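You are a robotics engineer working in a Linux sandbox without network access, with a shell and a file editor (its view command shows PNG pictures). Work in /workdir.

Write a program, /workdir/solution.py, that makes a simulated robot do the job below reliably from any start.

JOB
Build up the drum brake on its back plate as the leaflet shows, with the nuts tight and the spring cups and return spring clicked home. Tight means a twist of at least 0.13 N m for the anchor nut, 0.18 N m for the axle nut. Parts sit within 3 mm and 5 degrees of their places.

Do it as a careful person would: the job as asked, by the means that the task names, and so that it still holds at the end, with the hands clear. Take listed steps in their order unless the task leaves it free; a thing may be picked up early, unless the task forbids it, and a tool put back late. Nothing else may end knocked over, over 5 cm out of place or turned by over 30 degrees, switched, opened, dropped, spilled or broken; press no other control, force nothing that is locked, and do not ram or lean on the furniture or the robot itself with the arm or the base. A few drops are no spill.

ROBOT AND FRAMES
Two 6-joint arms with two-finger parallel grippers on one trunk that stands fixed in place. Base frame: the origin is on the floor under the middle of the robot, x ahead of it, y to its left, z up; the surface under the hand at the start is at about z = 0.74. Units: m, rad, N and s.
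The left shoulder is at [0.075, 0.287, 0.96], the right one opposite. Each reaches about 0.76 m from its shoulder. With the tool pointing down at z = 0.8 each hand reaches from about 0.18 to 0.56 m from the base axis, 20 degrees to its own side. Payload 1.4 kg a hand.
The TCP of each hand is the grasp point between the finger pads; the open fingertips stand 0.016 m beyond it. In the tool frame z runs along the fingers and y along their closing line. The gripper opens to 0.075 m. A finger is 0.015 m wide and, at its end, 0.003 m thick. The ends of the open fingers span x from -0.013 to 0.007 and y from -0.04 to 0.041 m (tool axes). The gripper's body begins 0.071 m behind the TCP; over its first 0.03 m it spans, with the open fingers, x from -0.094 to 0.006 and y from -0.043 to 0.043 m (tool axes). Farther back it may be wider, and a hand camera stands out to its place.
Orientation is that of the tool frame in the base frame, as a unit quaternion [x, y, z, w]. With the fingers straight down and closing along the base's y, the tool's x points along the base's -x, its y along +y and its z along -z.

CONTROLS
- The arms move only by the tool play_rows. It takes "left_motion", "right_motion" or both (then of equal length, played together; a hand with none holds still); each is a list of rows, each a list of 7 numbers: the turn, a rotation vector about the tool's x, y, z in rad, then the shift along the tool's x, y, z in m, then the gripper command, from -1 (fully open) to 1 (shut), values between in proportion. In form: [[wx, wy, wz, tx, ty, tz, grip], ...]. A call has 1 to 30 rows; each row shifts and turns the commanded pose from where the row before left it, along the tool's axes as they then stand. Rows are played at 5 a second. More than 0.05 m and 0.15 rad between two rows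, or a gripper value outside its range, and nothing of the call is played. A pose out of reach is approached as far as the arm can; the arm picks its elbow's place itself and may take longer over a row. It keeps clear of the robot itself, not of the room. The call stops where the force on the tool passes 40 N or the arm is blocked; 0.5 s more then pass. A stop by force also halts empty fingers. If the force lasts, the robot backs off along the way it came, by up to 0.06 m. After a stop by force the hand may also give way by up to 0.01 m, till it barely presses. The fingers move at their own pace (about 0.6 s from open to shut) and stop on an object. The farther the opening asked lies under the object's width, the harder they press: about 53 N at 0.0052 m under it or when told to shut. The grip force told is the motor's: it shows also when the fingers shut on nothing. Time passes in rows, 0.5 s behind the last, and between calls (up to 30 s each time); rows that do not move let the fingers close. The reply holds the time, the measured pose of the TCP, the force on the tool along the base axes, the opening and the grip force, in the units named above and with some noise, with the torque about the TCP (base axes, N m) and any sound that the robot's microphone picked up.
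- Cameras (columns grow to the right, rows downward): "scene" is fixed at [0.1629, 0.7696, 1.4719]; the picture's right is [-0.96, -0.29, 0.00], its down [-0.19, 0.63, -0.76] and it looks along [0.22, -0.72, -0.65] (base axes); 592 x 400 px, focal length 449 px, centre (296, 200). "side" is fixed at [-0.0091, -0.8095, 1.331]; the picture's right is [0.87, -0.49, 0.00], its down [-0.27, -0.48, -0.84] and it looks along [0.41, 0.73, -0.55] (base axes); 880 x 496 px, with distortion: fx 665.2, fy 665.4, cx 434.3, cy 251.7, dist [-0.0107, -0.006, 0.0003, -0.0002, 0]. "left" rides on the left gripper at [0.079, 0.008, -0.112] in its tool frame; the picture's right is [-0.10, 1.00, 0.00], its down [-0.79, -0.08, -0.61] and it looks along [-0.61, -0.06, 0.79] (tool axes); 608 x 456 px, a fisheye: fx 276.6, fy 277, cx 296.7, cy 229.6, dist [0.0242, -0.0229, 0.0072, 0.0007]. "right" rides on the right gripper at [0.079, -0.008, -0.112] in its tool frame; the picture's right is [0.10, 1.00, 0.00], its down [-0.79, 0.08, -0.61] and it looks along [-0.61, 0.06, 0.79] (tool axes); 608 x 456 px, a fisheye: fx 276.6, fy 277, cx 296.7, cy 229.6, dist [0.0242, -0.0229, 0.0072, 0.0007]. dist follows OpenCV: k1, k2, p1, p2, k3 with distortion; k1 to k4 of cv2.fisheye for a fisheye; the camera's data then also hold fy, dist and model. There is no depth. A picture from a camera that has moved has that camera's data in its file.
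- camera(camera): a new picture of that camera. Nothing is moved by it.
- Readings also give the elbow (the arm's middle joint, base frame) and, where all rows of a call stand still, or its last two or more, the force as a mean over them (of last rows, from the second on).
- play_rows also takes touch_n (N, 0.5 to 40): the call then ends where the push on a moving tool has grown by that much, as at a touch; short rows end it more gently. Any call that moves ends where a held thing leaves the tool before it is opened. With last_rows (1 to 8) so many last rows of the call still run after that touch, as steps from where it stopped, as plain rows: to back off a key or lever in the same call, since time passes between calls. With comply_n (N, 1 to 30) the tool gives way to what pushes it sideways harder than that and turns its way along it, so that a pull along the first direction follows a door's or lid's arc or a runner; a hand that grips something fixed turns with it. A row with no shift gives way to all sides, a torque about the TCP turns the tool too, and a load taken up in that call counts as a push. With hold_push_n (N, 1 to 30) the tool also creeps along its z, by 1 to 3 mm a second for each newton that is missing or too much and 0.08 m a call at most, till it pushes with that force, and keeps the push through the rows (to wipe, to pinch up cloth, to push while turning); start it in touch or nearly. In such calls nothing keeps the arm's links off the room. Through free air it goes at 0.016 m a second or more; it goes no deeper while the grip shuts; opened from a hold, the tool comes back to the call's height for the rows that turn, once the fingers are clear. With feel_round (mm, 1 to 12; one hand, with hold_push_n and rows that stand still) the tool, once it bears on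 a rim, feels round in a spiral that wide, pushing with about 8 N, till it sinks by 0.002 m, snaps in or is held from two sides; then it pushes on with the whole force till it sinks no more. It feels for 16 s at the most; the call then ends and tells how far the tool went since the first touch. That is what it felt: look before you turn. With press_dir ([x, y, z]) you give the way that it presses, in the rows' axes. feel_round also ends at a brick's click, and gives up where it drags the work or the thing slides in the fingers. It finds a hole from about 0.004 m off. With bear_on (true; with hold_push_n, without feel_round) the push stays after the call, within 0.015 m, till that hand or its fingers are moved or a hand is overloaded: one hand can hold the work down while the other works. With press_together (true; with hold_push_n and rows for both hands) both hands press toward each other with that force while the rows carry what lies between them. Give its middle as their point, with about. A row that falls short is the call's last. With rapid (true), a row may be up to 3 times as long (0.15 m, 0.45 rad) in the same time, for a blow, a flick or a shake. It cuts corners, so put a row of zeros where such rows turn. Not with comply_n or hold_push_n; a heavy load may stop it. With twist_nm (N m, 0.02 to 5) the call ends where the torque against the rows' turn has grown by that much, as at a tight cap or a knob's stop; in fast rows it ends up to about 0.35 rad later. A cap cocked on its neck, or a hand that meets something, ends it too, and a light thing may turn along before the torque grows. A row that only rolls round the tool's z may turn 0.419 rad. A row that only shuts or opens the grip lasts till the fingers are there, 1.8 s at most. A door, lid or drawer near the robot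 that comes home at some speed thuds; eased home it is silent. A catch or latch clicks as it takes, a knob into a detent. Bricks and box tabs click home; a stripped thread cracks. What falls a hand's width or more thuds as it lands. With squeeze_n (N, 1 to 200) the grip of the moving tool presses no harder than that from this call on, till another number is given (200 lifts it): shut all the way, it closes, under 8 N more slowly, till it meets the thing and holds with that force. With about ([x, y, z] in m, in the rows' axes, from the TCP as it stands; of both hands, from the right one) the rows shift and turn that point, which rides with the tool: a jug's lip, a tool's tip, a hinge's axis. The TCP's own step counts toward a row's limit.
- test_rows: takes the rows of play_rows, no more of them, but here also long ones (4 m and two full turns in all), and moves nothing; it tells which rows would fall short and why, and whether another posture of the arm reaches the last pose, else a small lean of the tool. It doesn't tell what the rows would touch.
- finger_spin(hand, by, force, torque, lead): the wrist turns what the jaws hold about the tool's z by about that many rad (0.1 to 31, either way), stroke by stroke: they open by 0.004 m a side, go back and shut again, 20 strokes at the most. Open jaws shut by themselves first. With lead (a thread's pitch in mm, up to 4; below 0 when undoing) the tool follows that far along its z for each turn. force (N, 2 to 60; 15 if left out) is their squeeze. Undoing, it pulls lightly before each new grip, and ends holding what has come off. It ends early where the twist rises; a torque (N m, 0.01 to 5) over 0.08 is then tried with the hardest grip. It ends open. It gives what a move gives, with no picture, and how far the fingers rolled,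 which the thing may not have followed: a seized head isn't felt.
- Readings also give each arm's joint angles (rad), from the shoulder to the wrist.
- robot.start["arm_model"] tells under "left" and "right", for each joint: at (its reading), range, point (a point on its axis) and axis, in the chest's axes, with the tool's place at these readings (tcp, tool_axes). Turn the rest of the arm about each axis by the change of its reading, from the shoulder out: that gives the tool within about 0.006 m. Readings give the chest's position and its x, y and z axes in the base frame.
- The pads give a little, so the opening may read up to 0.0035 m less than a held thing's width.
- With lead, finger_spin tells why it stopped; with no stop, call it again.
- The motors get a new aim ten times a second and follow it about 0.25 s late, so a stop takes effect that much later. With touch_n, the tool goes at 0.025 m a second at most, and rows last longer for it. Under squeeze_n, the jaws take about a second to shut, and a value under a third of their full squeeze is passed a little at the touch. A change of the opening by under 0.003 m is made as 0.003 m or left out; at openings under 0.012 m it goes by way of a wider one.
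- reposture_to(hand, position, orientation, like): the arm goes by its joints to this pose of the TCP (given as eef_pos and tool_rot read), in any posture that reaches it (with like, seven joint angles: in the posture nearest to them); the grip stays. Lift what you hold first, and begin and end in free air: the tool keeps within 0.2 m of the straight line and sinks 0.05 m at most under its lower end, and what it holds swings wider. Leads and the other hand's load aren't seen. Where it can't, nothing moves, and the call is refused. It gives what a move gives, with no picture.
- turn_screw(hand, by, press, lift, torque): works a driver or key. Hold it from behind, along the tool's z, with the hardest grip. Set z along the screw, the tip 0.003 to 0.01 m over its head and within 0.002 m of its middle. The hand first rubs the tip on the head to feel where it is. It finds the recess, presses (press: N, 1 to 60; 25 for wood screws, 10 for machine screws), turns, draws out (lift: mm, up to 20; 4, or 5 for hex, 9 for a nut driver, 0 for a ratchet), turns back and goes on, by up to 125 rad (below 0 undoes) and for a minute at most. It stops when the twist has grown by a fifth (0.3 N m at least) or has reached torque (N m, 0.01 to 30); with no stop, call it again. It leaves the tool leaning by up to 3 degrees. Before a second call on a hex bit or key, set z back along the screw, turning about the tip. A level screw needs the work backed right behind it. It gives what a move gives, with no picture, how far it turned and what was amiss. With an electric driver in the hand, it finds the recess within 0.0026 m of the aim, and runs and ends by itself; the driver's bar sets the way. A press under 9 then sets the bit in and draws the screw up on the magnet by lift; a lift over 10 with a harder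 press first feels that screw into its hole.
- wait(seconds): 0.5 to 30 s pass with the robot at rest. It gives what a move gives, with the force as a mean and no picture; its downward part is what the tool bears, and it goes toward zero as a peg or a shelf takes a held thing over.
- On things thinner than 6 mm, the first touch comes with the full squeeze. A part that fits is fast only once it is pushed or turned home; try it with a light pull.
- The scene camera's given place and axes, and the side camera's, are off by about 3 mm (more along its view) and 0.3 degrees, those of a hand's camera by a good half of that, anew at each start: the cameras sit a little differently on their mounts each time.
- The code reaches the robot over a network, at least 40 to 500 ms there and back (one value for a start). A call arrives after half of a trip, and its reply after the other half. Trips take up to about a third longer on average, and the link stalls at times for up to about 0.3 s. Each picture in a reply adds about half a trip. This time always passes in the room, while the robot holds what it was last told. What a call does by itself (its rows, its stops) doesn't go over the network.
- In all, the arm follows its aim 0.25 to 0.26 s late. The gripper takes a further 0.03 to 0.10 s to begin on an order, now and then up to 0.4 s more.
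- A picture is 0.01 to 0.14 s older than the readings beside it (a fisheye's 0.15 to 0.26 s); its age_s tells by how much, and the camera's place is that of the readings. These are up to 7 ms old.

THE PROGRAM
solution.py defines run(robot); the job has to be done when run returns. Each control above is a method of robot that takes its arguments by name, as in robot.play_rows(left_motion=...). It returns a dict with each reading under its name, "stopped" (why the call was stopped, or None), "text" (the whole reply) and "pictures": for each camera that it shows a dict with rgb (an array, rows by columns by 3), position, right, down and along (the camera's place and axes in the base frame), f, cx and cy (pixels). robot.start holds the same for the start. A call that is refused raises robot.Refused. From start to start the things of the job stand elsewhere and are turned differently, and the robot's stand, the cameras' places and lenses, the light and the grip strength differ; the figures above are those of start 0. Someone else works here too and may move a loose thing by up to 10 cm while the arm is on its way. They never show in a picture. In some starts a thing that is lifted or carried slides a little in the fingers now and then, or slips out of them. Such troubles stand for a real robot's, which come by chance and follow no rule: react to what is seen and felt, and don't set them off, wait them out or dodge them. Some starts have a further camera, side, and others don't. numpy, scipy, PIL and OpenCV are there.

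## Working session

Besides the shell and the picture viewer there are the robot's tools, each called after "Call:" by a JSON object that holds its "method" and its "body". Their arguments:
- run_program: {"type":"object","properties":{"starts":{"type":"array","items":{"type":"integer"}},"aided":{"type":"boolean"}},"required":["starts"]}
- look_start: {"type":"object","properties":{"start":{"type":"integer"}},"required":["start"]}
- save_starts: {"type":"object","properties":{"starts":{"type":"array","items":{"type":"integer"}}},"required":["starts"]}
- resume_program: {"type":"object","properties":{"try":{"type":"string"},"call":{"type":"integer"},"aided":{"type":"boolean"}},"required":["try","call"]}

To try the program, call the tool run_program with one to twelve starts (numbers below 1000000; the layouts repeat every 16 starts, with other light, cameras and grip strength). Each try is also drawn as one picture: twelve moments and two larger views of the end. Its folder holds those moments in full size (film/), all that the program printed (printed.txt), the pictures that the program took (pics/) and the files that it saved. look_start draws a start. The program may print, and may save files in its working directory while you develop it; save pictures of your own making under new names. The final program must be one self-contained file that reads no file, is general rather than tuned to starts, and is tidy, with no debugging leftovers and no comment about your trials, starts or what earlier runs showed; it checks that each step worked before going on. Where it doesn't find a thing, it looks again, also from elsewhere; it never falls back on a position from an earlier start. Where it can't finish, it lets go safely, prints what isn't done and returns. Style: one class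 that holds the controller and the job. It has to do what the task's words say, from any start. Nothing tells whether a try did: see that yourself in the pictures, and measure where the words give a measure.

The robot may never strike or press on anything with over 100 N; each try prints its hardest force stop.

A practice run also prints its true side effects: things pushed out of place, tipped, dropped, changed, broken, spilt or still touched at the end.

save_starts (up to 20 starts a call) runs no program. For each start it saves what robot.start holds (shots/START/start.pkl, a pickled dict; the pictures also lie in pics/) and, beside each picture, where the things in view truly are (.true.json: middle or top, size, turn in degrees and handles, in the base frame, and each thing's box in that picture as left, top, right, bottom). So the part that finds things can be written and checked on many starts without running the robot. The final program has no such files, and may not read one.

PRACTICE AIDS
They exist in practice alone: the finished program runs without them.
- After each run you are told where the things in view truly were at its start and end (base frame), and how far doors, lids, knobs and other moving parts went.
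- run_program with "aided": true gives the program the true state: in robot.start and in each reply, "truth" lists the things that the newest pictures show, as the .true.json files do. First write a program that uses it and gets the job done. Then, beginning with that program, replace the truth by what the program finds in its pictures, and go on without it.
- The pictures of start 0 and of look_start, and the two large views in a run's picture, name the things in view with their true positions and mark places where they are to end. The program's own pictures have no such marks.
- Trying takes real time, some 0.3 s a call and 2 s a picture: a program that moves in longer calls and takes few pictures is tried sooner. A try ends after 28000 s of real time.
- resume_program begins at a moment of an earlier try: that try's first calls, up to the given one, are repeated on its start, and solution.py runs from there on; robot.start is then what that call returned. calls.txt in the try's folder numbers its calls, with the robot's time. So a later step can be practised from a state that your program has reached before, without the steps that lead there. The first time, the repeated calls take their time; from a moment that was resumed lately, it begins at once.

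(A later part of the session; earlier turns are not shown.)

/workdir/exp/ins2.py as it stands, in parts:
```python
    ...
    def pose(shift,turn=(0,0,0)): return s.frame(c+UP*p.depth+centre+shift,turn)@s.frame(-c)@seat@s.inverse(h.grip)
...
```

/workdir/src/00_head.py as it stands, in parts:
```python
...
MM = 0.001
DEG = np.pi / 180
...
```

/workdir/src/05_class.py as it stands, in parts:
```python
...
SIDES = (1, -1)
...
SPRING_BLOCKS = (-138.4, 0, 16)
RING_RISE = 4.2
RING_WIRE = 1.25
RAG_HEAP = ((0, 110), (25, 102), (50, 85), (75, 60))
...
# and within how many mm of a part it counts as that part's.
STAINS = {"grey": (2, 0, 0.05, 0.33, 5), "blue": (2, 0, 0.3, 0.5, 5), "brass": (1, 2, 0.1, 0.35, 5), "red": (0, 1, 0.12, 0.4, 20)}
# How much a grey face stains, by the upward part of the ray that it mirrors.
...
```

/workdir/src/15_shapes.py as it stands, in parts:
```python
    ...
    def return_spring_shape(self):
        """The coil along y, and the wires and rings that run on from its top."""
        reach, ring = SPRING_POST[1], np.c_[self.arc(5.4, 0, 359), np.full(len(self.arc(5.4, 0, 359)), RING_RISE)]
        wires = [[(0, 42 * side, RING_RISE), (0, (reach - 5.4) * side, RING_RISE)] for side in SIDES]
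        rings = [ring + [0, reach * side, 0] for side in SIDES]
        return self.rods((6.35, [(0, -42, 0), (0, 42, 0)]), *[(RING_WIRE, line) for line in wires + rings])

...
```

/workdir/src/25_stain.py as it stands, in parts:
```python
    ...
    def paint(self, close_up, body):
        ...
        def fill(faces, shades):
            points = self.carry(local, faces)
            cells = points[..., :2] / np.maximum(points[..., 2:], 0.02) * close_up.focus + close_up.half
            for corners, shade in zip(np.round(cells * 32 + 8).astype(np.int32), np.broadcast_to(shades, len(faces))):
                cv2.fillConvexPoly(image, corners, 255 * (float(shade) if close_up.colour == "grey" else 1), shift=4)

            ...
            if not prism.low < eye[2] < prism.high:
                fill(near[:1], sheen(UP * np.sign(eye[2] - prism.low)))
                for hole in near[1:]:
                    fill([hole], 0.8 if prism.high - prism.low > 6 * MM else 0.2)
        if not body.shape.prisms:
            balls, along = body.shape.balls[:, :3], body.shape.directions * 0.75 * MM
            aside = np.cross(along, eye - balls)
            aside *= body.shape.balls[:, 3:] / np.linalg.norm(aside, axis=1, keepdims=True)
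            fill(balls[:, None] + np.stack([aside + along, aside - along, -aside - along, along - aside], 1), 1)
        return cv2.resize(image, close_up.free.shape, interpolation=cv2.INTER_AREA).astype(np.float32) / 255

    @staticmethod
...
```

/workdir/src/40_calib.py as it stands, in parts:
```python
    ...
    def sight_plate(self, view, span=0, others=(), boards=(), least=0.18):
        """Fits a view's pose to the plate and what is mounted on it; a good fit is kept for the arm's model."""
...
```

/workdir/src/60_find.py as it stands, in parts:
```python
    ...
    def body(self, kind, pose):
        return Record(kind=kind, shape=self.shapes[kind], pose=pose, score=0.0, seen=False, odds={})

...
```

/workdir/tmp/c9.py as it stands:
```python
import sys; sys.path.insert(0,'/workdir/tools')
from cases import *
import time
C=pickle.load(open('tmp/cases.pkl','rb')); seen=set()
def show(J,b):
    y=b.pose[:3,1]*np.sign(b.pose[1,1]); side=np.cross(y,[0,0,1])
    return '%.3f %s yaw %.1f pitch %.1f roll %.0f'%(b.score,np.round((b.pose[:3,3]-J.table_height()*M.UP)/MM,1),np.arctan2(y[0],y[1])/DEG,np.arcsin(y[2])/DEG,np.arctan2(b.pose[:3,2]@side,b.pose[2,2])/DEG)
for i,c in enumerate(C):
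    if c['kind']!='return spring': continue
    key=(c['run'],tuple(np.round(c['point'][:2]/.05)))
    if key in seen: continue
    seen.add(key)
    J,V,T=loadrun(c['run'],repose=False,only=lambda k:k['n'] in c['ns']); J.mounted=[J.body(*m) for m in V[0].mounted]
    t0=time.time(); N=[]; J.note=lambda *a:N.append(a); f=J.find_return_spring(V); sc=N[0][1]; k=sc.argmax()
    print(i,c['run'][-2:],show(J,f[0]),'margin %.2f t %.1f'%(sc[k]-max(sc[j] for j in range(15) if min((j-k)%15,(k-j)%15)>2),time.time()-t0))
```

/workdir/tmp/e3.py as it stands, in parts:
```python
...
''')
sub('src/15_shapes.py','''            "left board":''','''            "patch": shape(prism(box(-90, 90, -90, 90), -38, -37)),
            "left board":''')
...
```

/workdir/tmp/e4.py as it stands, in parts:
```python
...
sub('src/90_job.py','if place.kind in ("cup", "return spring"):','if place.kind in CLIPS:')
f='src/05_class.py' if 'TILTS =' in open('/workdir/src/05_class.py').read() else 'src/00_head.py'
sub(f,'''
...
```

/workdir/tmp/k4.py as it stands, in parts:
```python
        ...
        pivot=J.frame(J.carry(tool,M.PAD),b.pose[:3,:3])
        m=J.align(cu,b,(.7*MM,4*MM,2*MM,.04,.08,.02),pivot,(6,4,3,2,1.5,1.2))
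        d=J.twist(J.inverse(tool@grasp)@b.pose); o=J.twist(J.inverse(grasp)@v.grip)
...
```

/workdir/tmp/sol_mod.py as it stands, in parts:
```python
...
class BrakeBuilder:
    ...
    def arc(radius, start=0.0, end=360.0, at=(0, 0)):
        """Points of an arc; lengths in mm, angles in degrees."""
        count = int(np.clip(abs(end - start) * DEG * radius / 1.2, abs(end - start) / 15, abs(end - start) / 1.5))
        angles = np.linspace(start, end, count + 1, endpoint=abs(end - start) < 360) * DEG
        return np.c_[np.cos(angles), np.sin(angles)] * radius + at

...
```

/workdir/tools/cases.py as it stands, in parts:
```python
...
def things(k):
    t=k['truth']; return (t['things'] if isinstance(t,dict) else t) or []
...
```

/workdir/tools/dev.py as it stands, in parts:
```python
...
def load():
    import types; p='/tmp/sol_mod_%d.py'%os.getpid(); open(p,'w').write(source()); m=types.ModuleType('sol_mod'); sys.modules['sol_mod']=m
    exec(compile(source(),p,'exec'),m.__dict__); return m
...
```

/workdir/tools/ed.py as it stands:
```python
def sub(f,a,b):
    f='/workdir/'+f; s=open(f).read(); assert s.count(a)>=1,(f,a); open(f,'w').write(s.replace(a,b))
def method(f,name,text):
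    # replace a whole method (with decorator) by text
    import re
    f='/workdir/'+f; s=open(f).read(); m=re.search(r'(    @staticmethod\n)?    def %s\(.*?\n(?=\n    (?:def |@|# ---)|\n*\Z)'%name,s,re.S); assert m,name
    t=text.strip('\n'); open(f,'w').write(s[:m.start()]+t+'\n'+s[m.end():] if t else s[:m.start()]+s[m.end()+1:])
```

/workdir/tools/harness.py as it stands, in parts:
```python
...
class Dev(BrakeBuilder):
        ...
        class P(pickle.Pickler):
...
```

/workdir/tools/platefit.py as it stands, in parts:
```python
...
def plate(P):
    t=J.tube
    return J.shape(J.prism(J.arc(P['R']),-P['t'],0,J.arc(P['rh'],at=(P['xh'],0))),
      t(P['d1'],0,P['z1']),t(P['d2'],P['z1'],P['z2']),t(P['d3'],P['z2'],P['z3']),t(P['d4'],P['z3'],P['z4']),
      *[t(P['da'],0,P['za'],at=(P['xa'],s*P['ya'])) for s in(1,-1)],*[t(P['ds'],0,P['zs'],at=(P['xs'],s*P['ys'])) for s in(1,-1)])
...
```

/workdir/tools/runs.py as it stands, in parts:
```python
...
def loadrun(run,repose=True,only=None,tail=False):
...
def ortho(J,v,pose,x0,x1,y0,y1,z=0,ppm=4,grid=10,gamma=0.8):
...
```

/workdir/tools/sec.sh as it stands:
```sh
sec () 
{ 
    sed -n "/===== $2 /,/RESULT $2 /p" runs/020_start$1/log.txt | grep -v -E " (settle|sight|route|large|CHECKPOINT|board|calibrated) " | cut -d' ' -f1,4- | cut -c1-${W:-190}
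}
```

View /workdir/tmp/m.png

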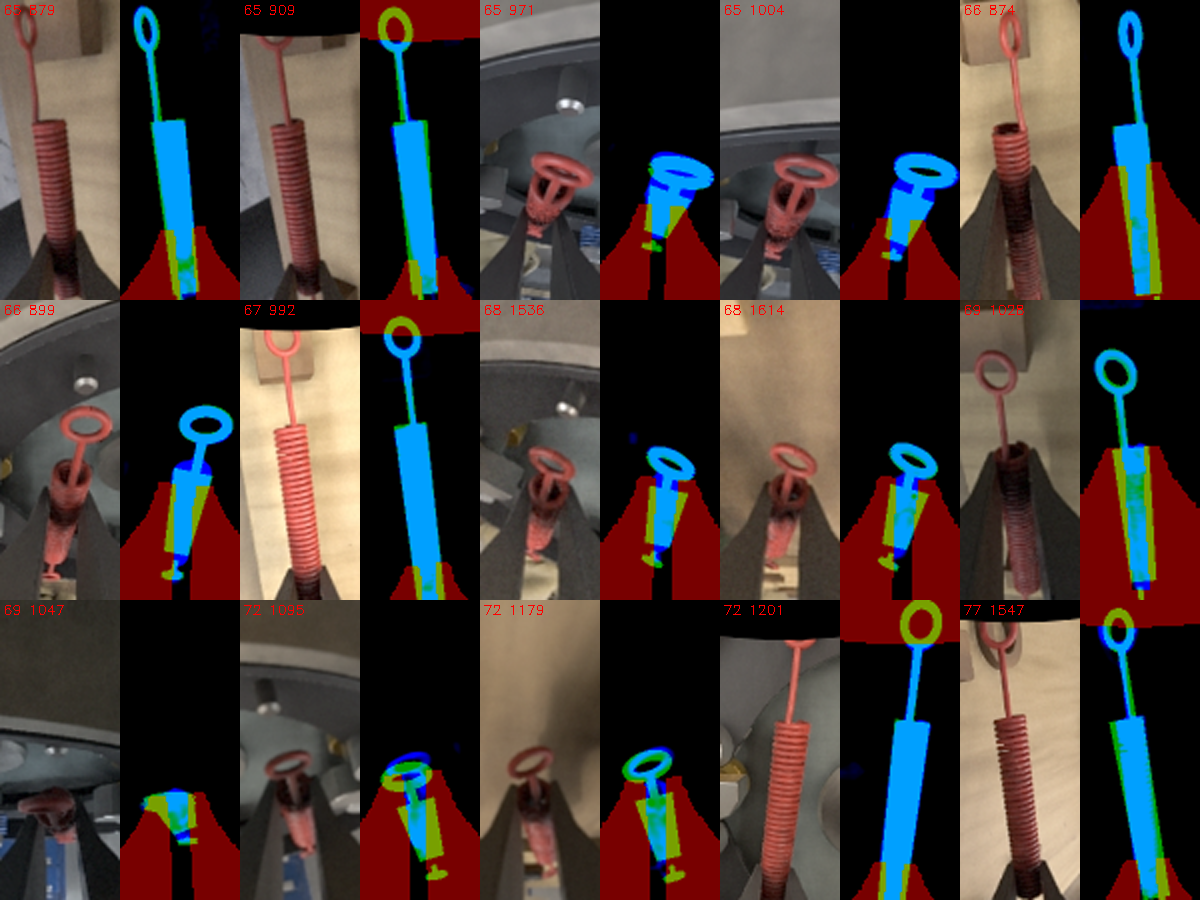

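```bash
cd /workdir && export OMP_NUM_THREADS=1 OPENBLAS_NUM_THREADS=1
python - <<'E'
import sys; sys.path.insert(0,'tools')
from ed import *
sub('src/25_stain.py','''-aside - along, along - aside], 1), 1)
''','''-aside - along, along - aside], 1), 1)
            fill(np.array([np.insert(self.arc(COIL_RADIUS), 1, COIL_END * side, axis=1) for side in SIDES]) * MM, 1)
''')
sub('src/15_shapes.py','(0, 42 * side, RING_RISE)','(0, COIL_END * side, RING_RISE)')
sub('src/15_shapes.py','(6.35, [(0, -42, 0), (0, 42, 0)])','(COIL_RADIUS, [(0, -COIL_END, 0), (0, COIL_END, 0)])')
f='src/05_class.py'
sub(f,'RING_RISE = 4.2\n','COIL_RADIUS = 6.35\nCOIL_END = 42\nRING_RISE = 4.2\n')
sub(f,'(0, 1, 0.12, 0.4, 20)','(0, 1, 0.12, 0.3, 20)')
E
sed -i 's/(.7\*MM,4\*MM,2\*MM,.04,.08,.02)/(.7*MM,2*MM,1.5*MM,.03,.06,.02)/' tmp/k4.py; python tmp/k4.py 65 66 68 69 72 77 | grep mount; python tmp/c9.py | cut -c1-70 | awk 'NR%2'
```

```text
65 943 mount tilt 40 0.75 [-0.8  3.   1.6] [3.  3.5 1.3]   old [0. 0. 0.] [0. 0. 0.]
65 968 mount tilt 55 0.94 [ 0.2  2.  -1.9] [ 1.7 -3.4 -0.5]   old [0. 0. 0.] [0. 0. 0.]
65 971 mount tilt 46 0.93 [ 0.1  2.5 -1.4] [ 1.2 -3.8  0.2]   old [-0.2  0.8 -0.3] [0.1 0.1 0. ]
65 973 mount tilt 47 0.94 [-0.   2.3 -2. ] [ 1.5 -3.3  0.1]   old [-0.7 -0.4 -4.2] [ 0.8  0.2 -0.4]
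65 992 mount tilt 47 0.93 [ 0.8 -0.1  2. ] [ 0.6 -1.3 -0.2]   old [ 0.   1.1 -0.3] [ 0.9  0.1 -0.4]
65 1004 mount tilt 47 0.94 [0.9 0.5 1.8] [ 0.2 -1.4 -0.1]   old [ 0.   1.1 -0.3] [ 0.9  0.1 -0.4]
66 896 mount tilt 29 0.98 [ 0.1 -0.4  1. ] [-0.4 -1.  -0.1]   old [0. 0. 0.] [0. 0. 0.]
66 899 mount tilt 31 0.98 [ 0.4 -0.3  1.3] [-0.5 -1.7  0.3]   old [-0.   1.   0.3] [-0.2 -0.1  0.1]
66 901 mount tilt 31 0.98 [ 0.5 -0.4  1.1] [-0.1 -2.   0.4]   old [ 0.  -0.5 -0.3] [-0.7 -0.   0. ]
68 1532 mount tilt 39 0.98 [-0.1  0.4 -0.5] [ 0.7 -1.3 -0.2]   old [0. 0. 0.] [0. 0. 0.]
68 1536 mount tilt 40 0.98 [ 0.3  0.3 -0.5] [0.7 0.  0.5]   old [-0.5  0.8 -1.8] [ 0.7 -0.1 -0.2]
68 1539 mount tilt 39 0.98 [ 0.3  0.5 -0.7] [ 0.7 -0.1  0.4]   old [0. 0. 0.] [-0.1 -0.1 -0.1]
69 1044 mount tilt 50 0.82 [-0.5  0.8 -0.3] [-1.2  0.4 -0.2]   old [0. 0. 0.] [0. 0. 0.]
69 1047 mount tilt 50 0.94 [-0.2  0.8  0.3] [-0.6  0.5 -0.4]   old [-0.2  0.3 -0.2] [ 0.5 -0.2 -0.3]
69 1050 mount tilt 50 0.91 [-0.1  0.7  0.6] [-0.6  0.3 -0.3]   old [-0.2  0.3 -0.2] [ 0.5 -0.2 -0.3]
72 1092 mount tilt 40 0.87 [-1.   0.9  1.6] [ 0.6 -2.6  0.8]   old [0. 0. 0.] [0. 0. 0.]
72 1095 mount tilt 39 0.88 [-0.5  0.5  3.8] [ 2.4 -2.6  0.1]   old [-0.3 -0.  -1.4] [-0.  -0.2 -0.5]
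72 1099 mount tilt 41 0.79 [-0.8  0.9  5.2] [ 2.7 -2.   0.4]   old [-0.5  0.2 -3.2] [-1.2 -0.1 -0.2]
72 1198 mount tilt 0 0.97 [ 0.2 -0.4  0.4] [ 0.5 -3.5  0.2]   old [0. 0. 0.] [0. 0. 0.]
72 1201 mount tilt 4 0.97 [ 0.2 -0.6  1.6] [ 1.2 -2.3 -0.1]   old [ 0.1 -0.1  0.8] [ 1.5  0.  -0.5]
72 1205 mount tilt 5 0.96 [ 0.3 -0.6  2. ] [ 1.6 -1.3 -0.4]   old [ 0.2 -0.4  1.4] [ 2.2 -0.3 -0.5]
77 1567 mount tilt 51 0.97 [-0.6  0.9 -2.7] [ 2.6 -0.7 -0.2]   old [0. 0. 0.] [0. 0. 0.]
77 1573 mount tilt 49 0.97 [-0.4  1.  -2.6] [ 2.5 -0.8  0.1]   old [0. 0. 0.] [0. 0. 0.]
77 1575 mount tilt 50 0.93 [-0.3  0.5 -2.3] [ 2.4 -0.3 -0.3]   old [0. 0. 0.] [0. 0. 0.]
77 1647 mount tilt -15 0.96 [-0.2  2.3 -0.8] [ 1.  -2.6 -0.7]   old [0. 0. 0.] [0. 0. 0.]
77 1671 mount tilt 40 0.90 [-0.8  2.   1.5] [0.  3.  0.2]   old [0. 0. 0.] [0. 0. 0.]
77 1676 mount tilt 41 0.97 [-1.   1.4  1.3] [-0.4 -0.   1.3]   old [-0.8  0.1  1.1] [0.3 0.1 0.5]
77 1678 mount tilt 41 0.97 [-1.1  2.2  1.6] [0.1 0.9 1. ]   old [-0.7  0.4  1.9] [0.8 0.1 0.6]
45 64 0.519 [232.1 109.7   6.4] yaw -11.6 pitch 0.1 roll 0 margin 3.73
69 65 0.521 [324.2 255.6  25.4] yaw -0.9 pitch 0.1 roll -2 margin 3.43
105 66 0.530 [269.7 354.    6.4] yaw -3.2 pitch -0.1 roll -70 margin 2
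142 67 0.524 [285.1 340.2   6.5] yaw 13.1 pitch -0.2 roll -25 margin 3
194 68 0.519 [468.1 202.8  25.3] yaw 0.0 pitch 0.1 roll -1 margin 3.55
197 68 0.529 [ 455.8 -128.8    6.5] yaw 15.2 pitch 0.2 roll 25 margin 
235 69 0.526 [363.1 319.2  18.4] yaw -43.5 pitch -0.2 roll -25 margin 
269 70 0.513 [268.1 216.6   6.4] yaw 13.7 pitch -0.0 roll -72 margin 3
302 71 0.522 [366.9 204.7  25.2] yaw 0.1 pitch -0.1 roll 1 margin 2.83
347 72 0.534 [ 359.9 -118.     6.4] yaw -13.7 pitch -0.1 roll 25 margi
419 77 0.517 [417.9 256.2  25.3] yaw 0.7 pitch -0.2 roll -0 margin 2.6
421 77 0.526 [ 466.7 -347.5   18.5] yaw 1.0 pitch 0.2 roll -23 margin 
```

```bash
cd /workdir && grep -h -i "heard" runs/020_start*/replies.txt | sed 's/[0-9.]\+/N/g' | sort | uniq -c; grep -B3 -A3 -h "heard" runs/020_start66/replies.txt | tail -12; . tools/sec.sh; W=170 sec 72 15 | grep -E "check|PUT|NOT|HEARD"; W=170 sec 65 15 | grep -E "check|PUT|NOT|HEARD";  W=170 sec 77 15 | grep -E "check|PUT|NOT|HEARD|plan|press"
```

```text
      1 heard: pop
     20 heard: snap
      2 heard: thud
      2 heard: thud, thud
heard: snap
#805 play_rows {'right_motion': 9}
time_s: 2356.2
right joints allow a turn about the tool's z of: [2.269, -1.92]
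--
#908 play_rows {'right_motion': 7}
time_s: 2634.3
right joints allow a turn about the tool's z of: [3.316, -0.873]
heard: snap
#909 play_rows {'right_motion': 9}
time_s: 2636.7
right joints allow a turn about the tool's z of: [3.316, -0.873]
1174 PUT False
1212 HEARD snap
1213 PUT True
1216 check return spring [0.4227 0.3602 0.3035] [0.28 0.60 1.68] [-0.5876 0.1018 -0.1745]
944 PUT False
946 NOT SEATED
1013 HEARD snap
1014 PUT True
1017 check return spring [0.2981 0.2625 0.0969] [0.27 1.13 1.98] [-0.1321 0.1122 0.1945]
1535 plan return spring ('left', 0.09, -5) True
1556 plan return spring ('right', 0.37, 52) False
1624 PUT False
1638 plan return spring ('right', 0.73, -15) False
1647 PUT False
1662 plan return spring ('right', 0.75, 40) False
1682 press 7 True [4.12 0.04 3.43] [-1.80 0.90 6.10]
1683 press 11 True [2.23 1.26 2.10] [0.60 0.30 12.10]
1684 press 15 False [3.20 1.97 3.50] [-2.40 -1.10 3.90]
1703 press 7 True [-0.44 4.43 4.01] [-1.40 0.10 7.40]
1704 press 11 True [-1.13 4.64 2.33] [0.00 -0.90 12.50]
1705 press 15 False [-0.02 5.34 3.98] [-1.60 -0.50 3.10]
1714 press 7 True [1.65 -6.30 3.08] [-1.70 -0.50 6.20]
1715 press 11 True [0.96 -6.40 1.19] [-4.60 0.70 9.40]
1716 press 15 True [-0.46 -6.96 -0.84] [-2.30 0.10 15.30]
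1717 press 19 False [1.07 -5.26 2.02] [-2.00 -0.60 3.60]
1740 PUT False
```

```bash
cd /workdir && . tools/sec.sh; for s in 64 65 68 69 70 72; do echo "-- $s"; W=170 sec $s 5 | grep -E "plan|check|TRUE|PUT|held|wiggled|shut" | tail -9; grep -A1 "FINAL 5" runs/020_start$s/log.txt | tail -1; done
```

```text
-- 64
239 shut left 40.8 39.6 52.9
241 held camshaft [0.46 0.41 0.39 0.38 0.31 0.12] [-0.71 -0.17 0.43 0.23 0.73 -0.27]
246 held camshaft [0.24 0.19 0.15 0.16 0.02 0.00] [0.22 -0.02 -0.56 0.06 0.76 -0.05]
248 held camshaft [0.23 0.18 0.09 0.16 0.06 0.01] [0.47 -0.15 -0.90 0.17 0.80 -0.09]
257 wiggled [-1.37 0.47 1.08] 3.97 [-0.01 -1.11 -0.04] [0.13 1.51 -0.30] [1.78 -0.94 -0.17] [-1.90 0.54 0.51]
258 PUT True
262 check camshaft [0.4221 0.3477 -0.0162 0.0645 0.0515 -0.0336 -0.0685] [0.65 -1.11 0.51] [0.04 0.09 1.28]
262   TRUE flanged cam bush [-1.56 0.16 -12.27] 0 None
262   TRUE brake camshaft [-1.56 0.16 -0.27] 0 None
1456 4018 6837   TRUE brake camshaft [-0.5641 0.164 -0.2705] 0 None
-- 65
258 shut left 40.8 39.8 50.3
260 held camshaft [0.48 0.43 0.41 0.40 0.12 0.23] [-0.57 -0.34 0.53 -0.43 0.42 0.66]
263 held camshaft [0.37 0.32 0.31 0.25 0.10 0.14] [0.52 0.22 -0.95 -0.65 0.81 0.74]
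268 held camshaft [0.34 0.29 0.18 0.19 0.14 0.09] [1.39 0.37 -2.20 -0.57 1.57 0.62]
277 wiggled [0.78 3.51 1.12] 4.77 [-0.02 -2.36 -0.09] [0.29 2.20 -0.32] [1.98 1.18 -0.49] [-2.25 -1.02 0.90]
278 PUT True
282 check camshaft [0.3709 0.3008 0.0371 -0.0356 0.0124 -0.0077 0.0303] [-0.51 0.98 1.14] [-0.0703 -0.0385 0.236]
282   TRUE flanged cam bush [-1.11 0.64 -11.86] 0 None
282   TRUE brake camshaft [-0.1104 0.6384 0.1431] 0 None
1282 3774 6658   TRUE brake camshaft [2.15 -0.33 0.14] 0 None
-- 68
272 held camshaft [0.28 0.23 0.18 0.14 -0.01 0.04] [-0.55 -0.12 -0.87 0.35 0.14 -0.15]
276 held camshaft [0.00 -0.05 -0.07 -0.07 -0.10 -0.10] [0.00 0.00 0.00 0.00 0.00 0.00]
278 held camshaft [0.00 -0.05 -0.07 -0.07 -0.10 -0.10] [0.00 0.00 0.00 0.00 0.00 0.00]
287 wiggled [-2.17 0.14 -0.92] 4.07 [1.63 0.13 0.47] [-1.18 -0.37 -0.37] [-0.37 2.15 0.02] [-0.08 -1.91 -0.12]
287 PUT True
291 check camshaft [0 -0.06 -0.0895 -0.1503 -0.1643 -0.1291 -0.0309] [0 0 0] [0 0 0]
295 check camshaft [0.2555 0.1449 -0.0589 0.0461 0.0372 -0.0479 -0.0306] [0.1576 0.1768 -0.4798] [0.0509 0.0883 -0.4792]
295   TRUE flanged cam bush [-1.31 0.66 -12.21] 0 None
295   TRUE brake camshaft [-2.31 0.66 -0.21] 0 None
1808 5015 8931   TRUE brake camshaft [-1.02 1.43 -0.21] 0 None
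-- 69
254 held camshaft [0.39 0.34 0.31 0.17 0.09 0.05] [-0.31 -0.29 -0.11 -0.22 -0.00 -0.14]
260 held camshaft [0.10 0.07 0.01 -0.03 -0.00 -0.06] [0.03 0.10 -0.01 0.06 0.00 0.03]
262 held camshaft [-0.02 -0.05 -0.07 -0.06 -0.15 -0.09] [0.00 0.00 0.00 0.00 0.00 -0.00]
272 wiggled [0.98 -0.79 6.10] 3.38 [2.25 0.53 3.74] [-1.10 0.03 -0.76] [-0.75 1.31 -0.35] [-0.40 -1.87 -2.63]
272 PUT True
276 check camshaft [0 -0.06 -0.06 -0.06 -0.06 -0.06 -0.06] [0 0 0] [0 0 0]
280 check camshaft [0.4046 0.3466 -0.0235 -0.0235 -0.0017 -0.0522 -0.0089] [-1.21 -0.14 -0.43] [-0.01 -0.06 -2.52]
280   TRUE flanged cam bush [-0.61 0.24 -12.37] 0 None
280   TRUE brake camshaft [-0.6094 0.239 -0.3669] 0 None
1343 3910 6830   TRUE brake camshaft [0.0397 -0.1428 -0.3669] 0 None
-- 70
248 shut right 18.6 18.1 55.9
250 held camshaft [0.51 0.46 0.40 0.30 0.08 0.14] [0.24 0.08 0.77 0.30 -0.66 -0.33]
256 held camshaft [0.42 0.38 0.35 0.33 0.14 0.11] [-0.40 0.09 1.21 0.13 1.23 -0.34]
259 held camshaft [0.44 0.39 0.38 0.31 0.14 0.03] [-0.17 0.10 0.68 0.18 1.61 -0.40]
268 wiggled [-2.22 0.85 1.07] 4.88 [2.25 -0.86 -0.11] [-2.56 -0.05 0.12] [0.12 2.43 -0.02] [0.19 -1.52 0.02]
269 PUT True
273 check camshaft [0.4427 0.2968 0.0343 0.0944 0.0861 0.0223 0.0073] [-0.58 -0.58 -1.53] [0.1159 -0.0219 0.4894]
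273   TRUE flanged cam bush [-0.34 0.43 -12.45] 0 None
273   TRUE brake camshaft [-1.34 0.43 -0.45] 0 None
1245 3742 6437   TRUE brake camshaft [-0.34 1.43 -0.45] 0 None
-- 72
270 shut right 40.8 39.6 51.1
272 held camshaft [0.44 0.39 0.42 0.29 0.19 0.13] [0.17 0.01 1.05 0.17 -0.83 -0.19]
276 held camshaft [0.29 0.24 0.26 0.23 0.18 0.08] [0.37 0.10 0.84 0.12 -0.32 -0.10]
280 held camshaft [0.24 0.19 0.20 0.17 0.09 0.08] [0.36 0.16 0.84 0.05 -0.27 -0.00]
290 wiggled [-0.5959 -0.7527 0.022] 3.99 [0.49 2.19 0.33] [-0.63 -1.64 -0.17] [-1.48 0.64 -0.06] [1.62 -1.19 -0.10]
291 PUT True
295 check camshaft [0.4038 0.0773 0.0598 0.0315 -0.0105 -0.0017 -0.0165] [-0.4399 0.7082 0.9265] [-0.0632 -0.0892 0.9724]
295   TRUE flanged cam bush [-4.45 -2.69 -12.21] 0 None
295   TRUE brake camshaft [-5.45 -2.69 -0.21] 0 None
1466 4364 7754   TRUE brake camshaft [-0.48 -1.86 -0.21] 0 None
```

```bash
cd /workdir && cat > tmp/k5.py <<'E'
import sys; sys.path.insert(0,'/workdir/tools')
from cases import *
import re
for run in sys.argv[1:]:
    st=pickle.load(open(run+'/state.pkl','rb')); K=st['kept']; P=st['plate']; py=np.arctan2(P[1,0],P[0,0])/DEG
    ends=[(int(l.split()[0]),int(l.split()[4])) for l in open(run+'/log.txt') if 'RESULT' in l]; row={}
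    for n,i in ends:
        ks=[k for k in K if k['n']<=n]
        for name in('brake camshaft','left trailer brakeshoe','right trailer brakeshoe'):
            t=next((t for k in ks[::-1][:3] for t in things(k) if t['name']==name),None)
            if t and i>=5: row.setdefault(name,[]).append('%d:%s'%(i,t.get('yaw')) if 'cam' in name else '%d:%s/%.0f'%(i,t.get('yaw'),abs(t['centre'][1]-P[1,3])*1000))
    print(run[-2:],'plate yaw %.1f'%py)
    for k,v in row.items(): print('   ',k[:5],' '.join(v))
E
python tmp/k5.py runs/020_start{64,65,68,69,70,72}; python - <<'E'
import pickle
K=pickle.load(open('/workdir/runs/020_start65/state.pkl','rb'))['kept']; t=K[-1]['truth']; print((t['things'] if isinstance(t,dict) else t)[:6])
E
```

```text
64 plate yaw -0.1
    brake 5:92.0 6:90.0 7:114.0 8:114.0 9:114.0 10:114.0 11:114.0 12:114.0 13:114.0 14:114.0 15:114.0 16:114.0 17:114.0 18:114.0
    left  5:-90.0/61 6:-90.0/60 7:-126.0/67 8:-126.0/67 9:-126.0/68 10:-126.0/68 11:-126.0/68 12:-126.0/68 13:-126.0/68 14:-126.0/68 15:-126.0/68 16:-126.0/68 17:-126.0/68 18:-126.0/67
    right 5:-90.0/60 6:-90.0/60 7:-91.0/62 8:-91.0/62 9:-91.0/62 10:-91.0/62 11:-91.0/62 12:-91.0/62 13:-91.0/62 14:-91.0/62 15:-91.0/62 16:-91.0/62 17:-91.0/62 18:-91.0/61
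65 plate yaw 2.3
    brake 5:-88.0 6:-88.0 7:-88.0 8:-88.0 9:-88.0 10:-86.0 11:-86.0 12:-86.0 13:-86.0 14:-86.0 15:-83.0 16:-83.0 17:-83.0 18:-83.0
    left  5:-90.0/63 6:-90.0/64 7:-90.0/64 8:-90.0/64 9:-90.0/64 10:-88.0/62 11:-88.0/62 12:-88.0/62 13:-88.0/62 14:-88.0/62 15:-88.0/61 16:-88.0/61 17:-88.0/61 18:-88.0/61
    right 5:-91.0/60 6:-91.0/60 7:-90.0/59 8:-90.0/59 9:-90.0/59 10:-88.0/61 11:-88.0/61 12:-88.0/61 13:-88.0/61 14:-88.0/61 15:-88.0/61 16:-88.0/61 17:-88.0/61 18:-88.0/61
68 plate yaw -0.9
    brake 5:91.0 6:91.0 7:74.0 8:74.0 9:74.0 10:74.0 11:74.0 12:74.0 13:74.0 14:74.0 15:78.0 16:78.0 17:78.0
    left  5:-90.0/61 6:-90.0/61 7:-89.0/62 8:-89.0/62 9:-90.0/62 10:-89.0/62 11:-89.0/62 12:-89.0/62 13:-89.0/62 14:-89.0/62 15:-91.0/60 16:-91.0/60 17:-91.0/60
    right 5:-90.0/61 6:-90.0/61 7:-91.0/61 8:-91.0/61 9:-91.0/61 10:-91.0/61 11:-91.0/61 12:-91.0/61 13:-91.0/61 14:-91.0/61 15:-91.0/62 16:-91.0/62 17:-91.0/62
69 plate yaw -0.2
    brake 5:87.0 6:87.0 7:83.0 8:83.0 9:83.0 10:83.0 11:83.0 12:83.0 13:83.0 14:83.0 15:83.0 16:83.0 17:83.0 18:83.0
    left  5:-90.0/60 6:-90.0/61 7:-90.0/61 8:-90.0/61 9:-90.0/61 10:-90.0/61 11:-90.0/61 12:-90.0/61 13:-90.0/61 14:-90.0/61 15:-90.0/60 16:-90.0/60 17:-90.0/60 18:-90.0/60
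    right 5:-90.0/62 6:-90.0/62 7:-91.0/63 8:-91.0/63 9:-91.0/63 10:-91.0/63 11:-91.0/63 12:-91.0/63 13:-91.0/63 14:-91.0/63 15:-89.0/61 16:-89.0/61 17:-89.0/61 18:-89.0/61
70 plate yaw 0.0
    brake 5:89.0 6:87.0 7:90.0 8:90.0 9:90.0 10:89.0 11:89.0 12:89.0 13:89.0 14:89.0 15:89.0 16:89.0 17:89.0 18:89.0
    left  5:-89.0/61 6:-90.0/60 7:-90.0/61 8:-90.0/61 9:-90.0/61 10:-90.0/61 11:-90.0/62 12:-90.0/62 13:-90.0/62 14:-90.0/62 15:-90.0/62 16:-90.0/62 17:-90.0/62 18:-90.0/62
    right 5:-90.0/62 6:-90.0/62 7:-90.0/61 8:-90.0/61 9:-90.0/61 10:-90.0/61 11:-90.0/61 12:-90.0/61 13:-90.0/61 14:-90.0/61 15:-90.0/61 16:-90.0/61 17:-90.0/61 18:-90.0/61
72 plate yaw 0.4
    brake 5:-90.0 6:-90.0 7:-90.0 8:-90.0 9:-90.0 10:-90.0 11:-90.0 12:-90.0 13:-90.0 14:-90.0 15:-81.0 16:-81.0 17:-81.0 18:-81.0
    left  5:-89.0/61 6:-89.0/61 7:-89.0/61 8:-89.0/61 9:-89.0/61 10:-89.0/61 11:-89.0/61 12:-89.0/61 13:-89.0/61 14:-89.0/61 15:-89.0/61 16:-89.0/61 17:-89.0/61 18:-89.0/61
    right 5:-89.0/61 6:-89.0/61 7:-89.0/61 8:-89.0/61 9:-89.0/62 10:-89.0/62 11:-89.0/62 12:-89.0/62 13:-89.0/62 14:-89.0/62 15:-90.0/62 16:-90.0/62 17:-90.0/62 18:-90.0/62
[{'name': 'anchor bush', 'centre': [0.376, -0.005, 0.8], 'size': [0.017, 0.017, 0.019], 'yaw': 161.0, 'tilt': 0, 'foot_top_z': [0.79, 0.809]}, {'name': 'left trailer brakeshoe', 'centre': [0.454, 0.034, 0.807], 'size': [0.108, 0.193, 0.034], 'yaw': -88.0, 'tilt': 0, 'foot_top_z': [0.79, 0.824]}, {'name': 'cam roller', 'centre': [0.538, -0.003, 0.816], 'size': [0.021, 0.021, 0.014], 'yaw': 143.0, 'tilt': 0, 'foot_top_z': [0.809, 0.823]}, {'name': 'blue steady spring', 'centre': [0.457, 0.06, 0.816], 'size': [0.016, 0.015, 0.014], 'yaw': -72.0, 'tilt': 0, 'foot_top_z': [0.809, 0.823]}, {'name': 'anchor bush', 'centre': [0.378, -0.053, 0.8], 'size':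 [0.017, 0.017, 0.019], 'yaw': 24.0, 'tilt': 0, 'foot_top_z': [0.79, 0.809]}, {'name': 'right trailer brakeshoe', 'centre': [0.459, -0.088, 0.807], 'size': [0.108, 0.193, 0.034], 'yaw': -88.0, 'tilt': 0, 'foot_top_z': [0.79, 0.824]}]
```

```bash
cd /workdir && export OMP_NUM_THREADS=1 OPENBLAS_NUM_THREADS=1; cat > tmp/k6.py <<'E'
import sys; sys.path.insert(0,'/workdir/tools')
from cases import *
ims=[]
for s in sys.argv[1:]:
    run='runs/020_start'+s; K=pickle.load(open(run+'/state.pkl','rb'))['kept']
    for tag in('check roller','check return spring'):
        ns=[k['n'] for k in K if k['tag']==tag]
        if not ns: ims.append(np.zeros((300,400,3),np.uint8)); continue
        J,V,T=loadrun(run,repose=False,only=lambda k:k['n']==ns[-1]); v=V[0]; J.mounted=[J.body(*m) for m in v.mounted]
        sg=J.sight_plate(v,6)
        if sg: v.pose=J.plate.pose@sg.camera
        im=ortho(J,v,J.plate.pose,45,120,-50,50,z=33,ppm=4); cv2.putText(im,s+' '+tag,(100,290),0,.5,(0,0,255),1); ims.append(im)
ims+=[ims[0]*0]*(-len(ims)%4); cv2.imwrite('tmp/m.png',np.vstack([np.hstack(ims[i:i+4]) for i in range(0,len(ims),4)]))
E
python tmp/k6.py 64 65 68 69 70 72
```

```text
(no output)
```

View /workdir/tmp/m.png

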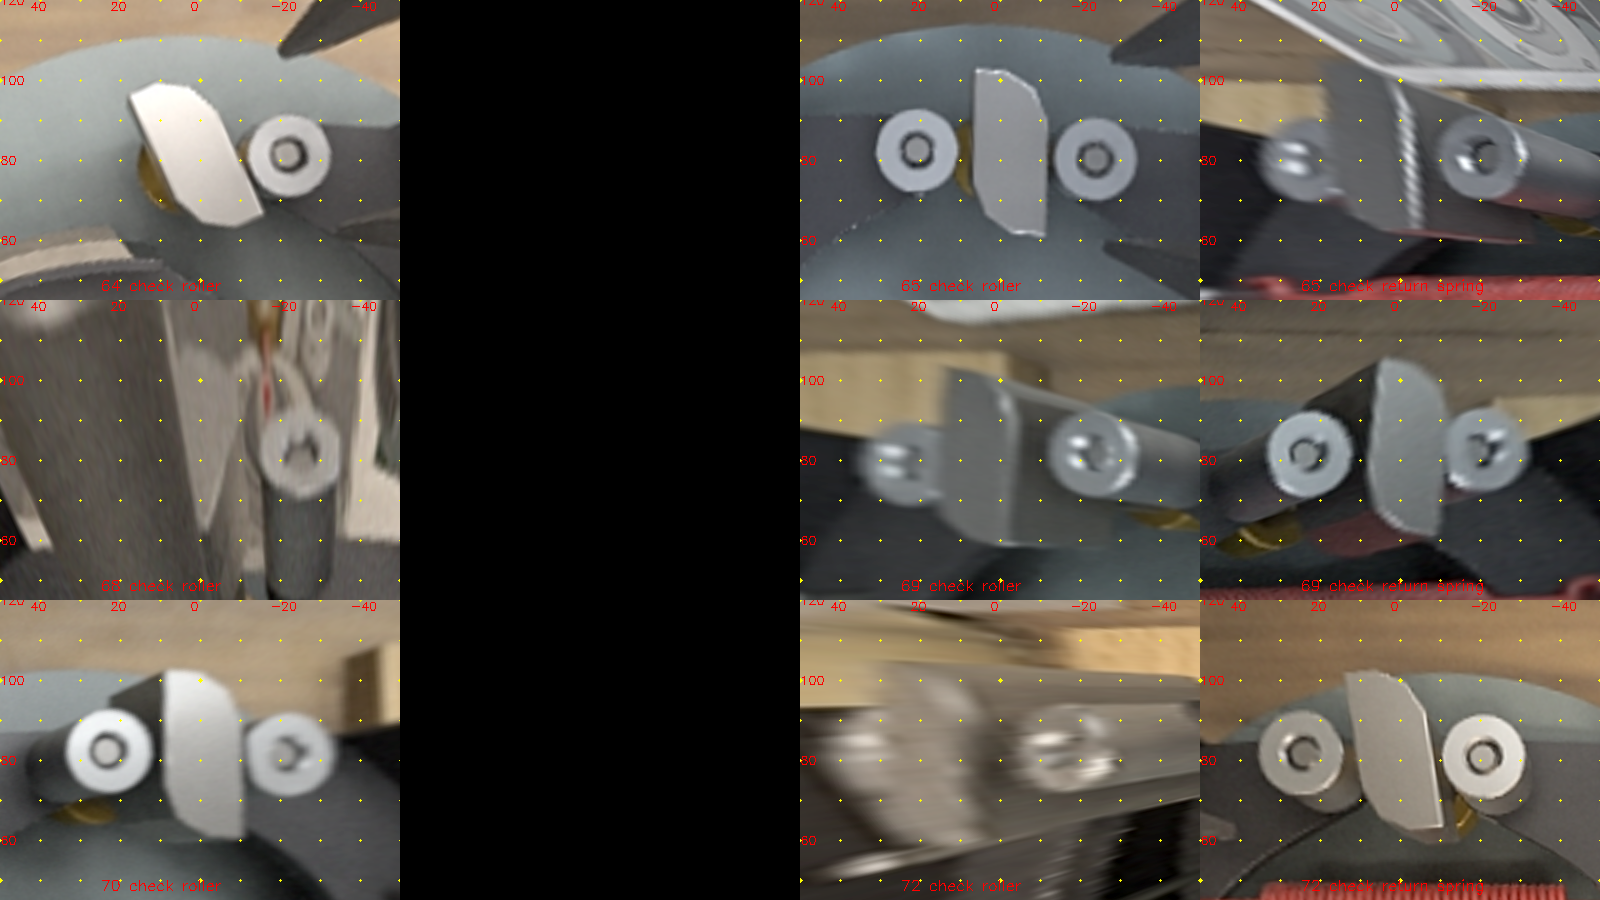

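```bash
cd /workdir && . tools/sec.sh; W=140 sec 68 6 | grep -v -E "located|TRUE" | head -40;  W=140 sec 68 7 | grep -v -E "located" | head -75
```

```text
295 ===== 6 roller
299 inspected roller [0.5606 -0.2746 0.7596] 1.21e-06 0.441 roller/0:0.42 roller/90:0.14 cup/180:0.14
299 plan roller None False
303 inspected washer [0.4955 -0.2905 0.7646] 0 0.446 washer/0:0.44 cup/180:0.21 cup/180:0.19
303 plan roller None False
307 inspected steady spring [0.6311 -0.275 0.7596] 0 0.59 steady spring/0:0.59 steady spring/90:0.48 steady spring/90:0.48
307 plan roller None False
311 inspected axle nut [0.5051 -0.333 0.7591] 8.54e-07 0.631 axle nut/0:0.63 axle nut/90:0.15 axle nut/90:0.08
311 plan roller None False
316 inspected roller [0.6769 0.1312 0.7591] 1.71e-06 0.386 roller/0:0.38 cup/180:0.15 cup/180:0.13
316 plan roller ('left', 2.1, 60) False
321 resight roller 0.146 [0.1821 -0.2916 -0.0379]
324 shut left 20.7 19.8 55.2
326 held roller [0.22 0.18 0.22 0.28 0.03 0.11] [-0.12 -0.16 0.18 0.19 -2.39 -0.44]
329 held roller [0.58 0.53 0.44 0.26 0.32 0.13] [0.23 -0.26 0.53 -0.06 -2.34 0.11]
329 offset [-1.36 -0.16 9.30]
332 held roller [0.55 0.50 0.43 0.18 0.37 0.05] [0.44 -0.23 0.34 -0.07 -2.03 0.12]
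332 offset [-0.95 -0.09 6.88]
334 touched [-1.99 -3.05 2.29] [0.6849 0.7286 -0]
335 swept [-1.53 2.98 -13.85]
336 lowered [-1.74 2.49 -0.68] 8
341 wiggled [-1.74 1.47 -0.63] 5.8 [0.11 -1.14 0.21] [-0.3588 0.7662 -0.2405] [1.62 2.67 -0.52] [-1.37 -2.29 0.55]
341 PUT True
345 check roller [0.3884 0.1265 -0.0255 -0.0008] [-0.1938 -0.6147 -0.3065] [0.0692 -0.0215 -0.0015]
345 RESULT 6 roller True 260
345 ===== 7 roller
345 plan roller ('right', 0.84, 58) False
351 resight roller 0.281 [-2.55 0.42 -2.77]
354 shut right 20.7 19.8 54.7
356 held roller [0.22 0.18 0.14 0.23 0.05 0.07] [0.05 0.19 -0.02 0.01 -2.06 -0.01]
360 held roller [0.35 0.30 0.16 0.08 0.06 0.08] [-0.06 0.03 -0.15 0.05 -2.00 -0.09]
360 offset [-0.22 0.19 8.26]
362 held roller [0.34 0.30 0.16 0.18 0.08 0.06] [0.49 0.00 0.23 0.07 -1.82 -0.15]
362 offset [-0.45 -0.94 3.26]
364 touched [-4.26 -5.98 -2.58] [0.5022 0.8647 -0]
365 swept [-0.39 -1.09 -2.65]
366 lowered [-0.76 -3.25 12.18] 8
368 held roller [0.33 0.23 0.14 0.09 0.02 0.10] [-0.00 0.00 -0.31 0.02 -1.78 -0.04]
370 touched [-2.13 1.59 4.32] [0.8647 -0.5022 0]
371 swept [0.06 -5.07 -11.83]
372 lowered [0.24 -6.97 0.57] 8
377 wiggled [0.11 -6.73 0.75] 5.07 [0.28 2.29 0.87] [-0.06 -1.36 -0.17] [-1.74 1.48 -0.47] [1.53 -2.40 -0.23]
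377 PUT True
381 check roller [0.0633 0.0833 -0.0304 -0.0406] [-0.06 0.44 4.21] [-0.0146 -0.0195 0.0001]
385 check roller [0.0874 -0.0147 -0.0203 -0.025] [1.60 -2.20 -0.69] [0.0084 -0.01 0]
385   TRUE cam roller [1.23 -3.90 -1.48] 0 None
385   TRUE brake camshaft [0.23 22.10 -17.48] 0 None
385 NOT SEATED
389 inspected roller [0.6887 -0.1006 0.8174] 1.21e-06 0.353 roller/0:0.34 cup/180:0.18 cup/0:0.15
389 plan roller ('right', 1.48, 58) False
391 resight roller 0.153 [-4.46 5.12 2.43]
395 shut right 20.7 19.8 55.5
397 held roller [0.25 0.21 0.18 0.28 0.08 0.04] [-0.13 -0.07 -0.06 0.03 -1.46 -0.05]
399 held roller [0.29 0.24 0.17 0.08 0.04 -0.03] [-0.11 -0.02 -0.02 -0.04 -1.24 0.09]
399 offset [-1.41 0.51 11.89]
403 held roller [0.28 0.10 0.16 0.19 0.05 0.07] [-0.01 0.07 -0.23 -0.06 -1.41 0.11]
403 offset [0.09 -2.48 10.89]
405 touched [-0.53 -4.52 -4.17] [0.4939 0.8695 -0]
406 swept [-0.11 -2.91 -9.43]
407 lowered [0.61 -4.19 3.18] 2
412 wiggled [1.10 -4.53 3.04] 5.42 [-0.47 2.45 0.06] [-0.8332 -0.2606 -0.1491] [-0.99 1.06 -0.13] [2.29 -3.26 0.22]
412 PUT True
416 check roller [0.0215 -0.038 0.0563 -0.0358] [-0.74 0.48 7.33] [-0.0197 0.0054 -0.0001]
418 PLATE MOVED
420 check roller [0.0516 -0.0311 -0.0727 -0.0499] [1.12 -0.42 -0.07] [0.0145 0.0091 -0]
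420   TRUE cam roller [1.50 -7.48 -1.48] 0 None
420   TRUE brake camshaft [0.50 18.52 -17.48] 0 None
420 NOT SEATED
424 inspected roller [0.6901 -0.1011 0.8172] 0 0.426 roller/0:0.41 cup/0:0.18 cup/0:0.17
424 plan roller ('right', 2.82, 58) False
428 resight roller 0.129 [-0.0787 0.4457 0.697]
432 inspected roller [0.6894 -0.0995 0.8176] 1.21e-06 0.347 roller/0:0.35 cup/27:0.21 cup/152:0.20
432 plan roller ('right', 3.36, 60) False
437 resight roller 0.147 [-6.00 5.61 2.20]
440 shut right 20.7 19.6 55.1
442 held roller [0.31 0.25 0.25 0.34 0.01 -0.01] [0.47 0.13 0.24 -0.09 -3.97 0.17]
445 held roller [0.44 0.39 0.28 0.08 0.24 0.09] [0.68 0.22 -0.29 -0.12 -3.71 0.23]
445 offset [-3.00 0.13 9.81]
448 held roller [0.41 0.21 0.25 0.09 0.25 0.08] [0.69 0.18 -0.29 -0.11 -3.81 0.21]
448 offset [0.07 0.84 6.77]
451 touched [-0.96 -5.94 -3.30] [0.462 0.8869 -0]
452 swept [-1.24 -5.41 -12.86]
453 lowered [-0.50 -7.97 0.55] 8
458 wiggled [0.47 -7.58 1.37] 5.13 [-0.54 2.14 0.81] [-0.01 -1.05 -0.10] [-1.42 1.38 -0.21] [1.98 -2.46 -0.50]
458 PUT True
462 check roller [0.0837 0.0224 -0.0807 -0.0723] [-1.63 1.15 0.65] [-0.0185 0.0084 -0.0001]
466 check roller [0.0714 -0.0408 -0.0725 -0.0675] [-0.8046 0.963 0.405] [0.0049 0.0116 -0.0001]
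466   TRUE cam roller [1.50 -7.48 -1.48] 0 None
466   TRUE brake camshaft [1.50 18.52 -17.48] 0 None
466 NOT SEATED
470 inspected roller [0.6896 -0.1008 0.8174] 1.21e-06 0.373 roller/0:0.37 cup/0:0.18 cup/180:0.17
470 plan roller ('right', 4.48, 50) False
473 resight roller 0.157 [-0.9318 -0.3783 -0.4504]
478 shut right 20.7 0 40.1
484 inspected roller [0.6907 -0.1012 0.8173] 2.09e-06 0.36 roller/0:0.35 anchor nut/0:0.16 anchor nut/0:0.15
484 plan roller ('right', 5.07, 50) False
486 resight roller 0.305 [-0.2428 0.4841 -0.2696]
491 shut right 20.7 0 38.7
497 inspected roller [0.6888 -0.1019 0.8177] 1.71e-06 0.373 roller/0:0.37 anchor nut/0:0.17 cup/0:0.17
497 plan roller ('right', 4.59, 60) False
```

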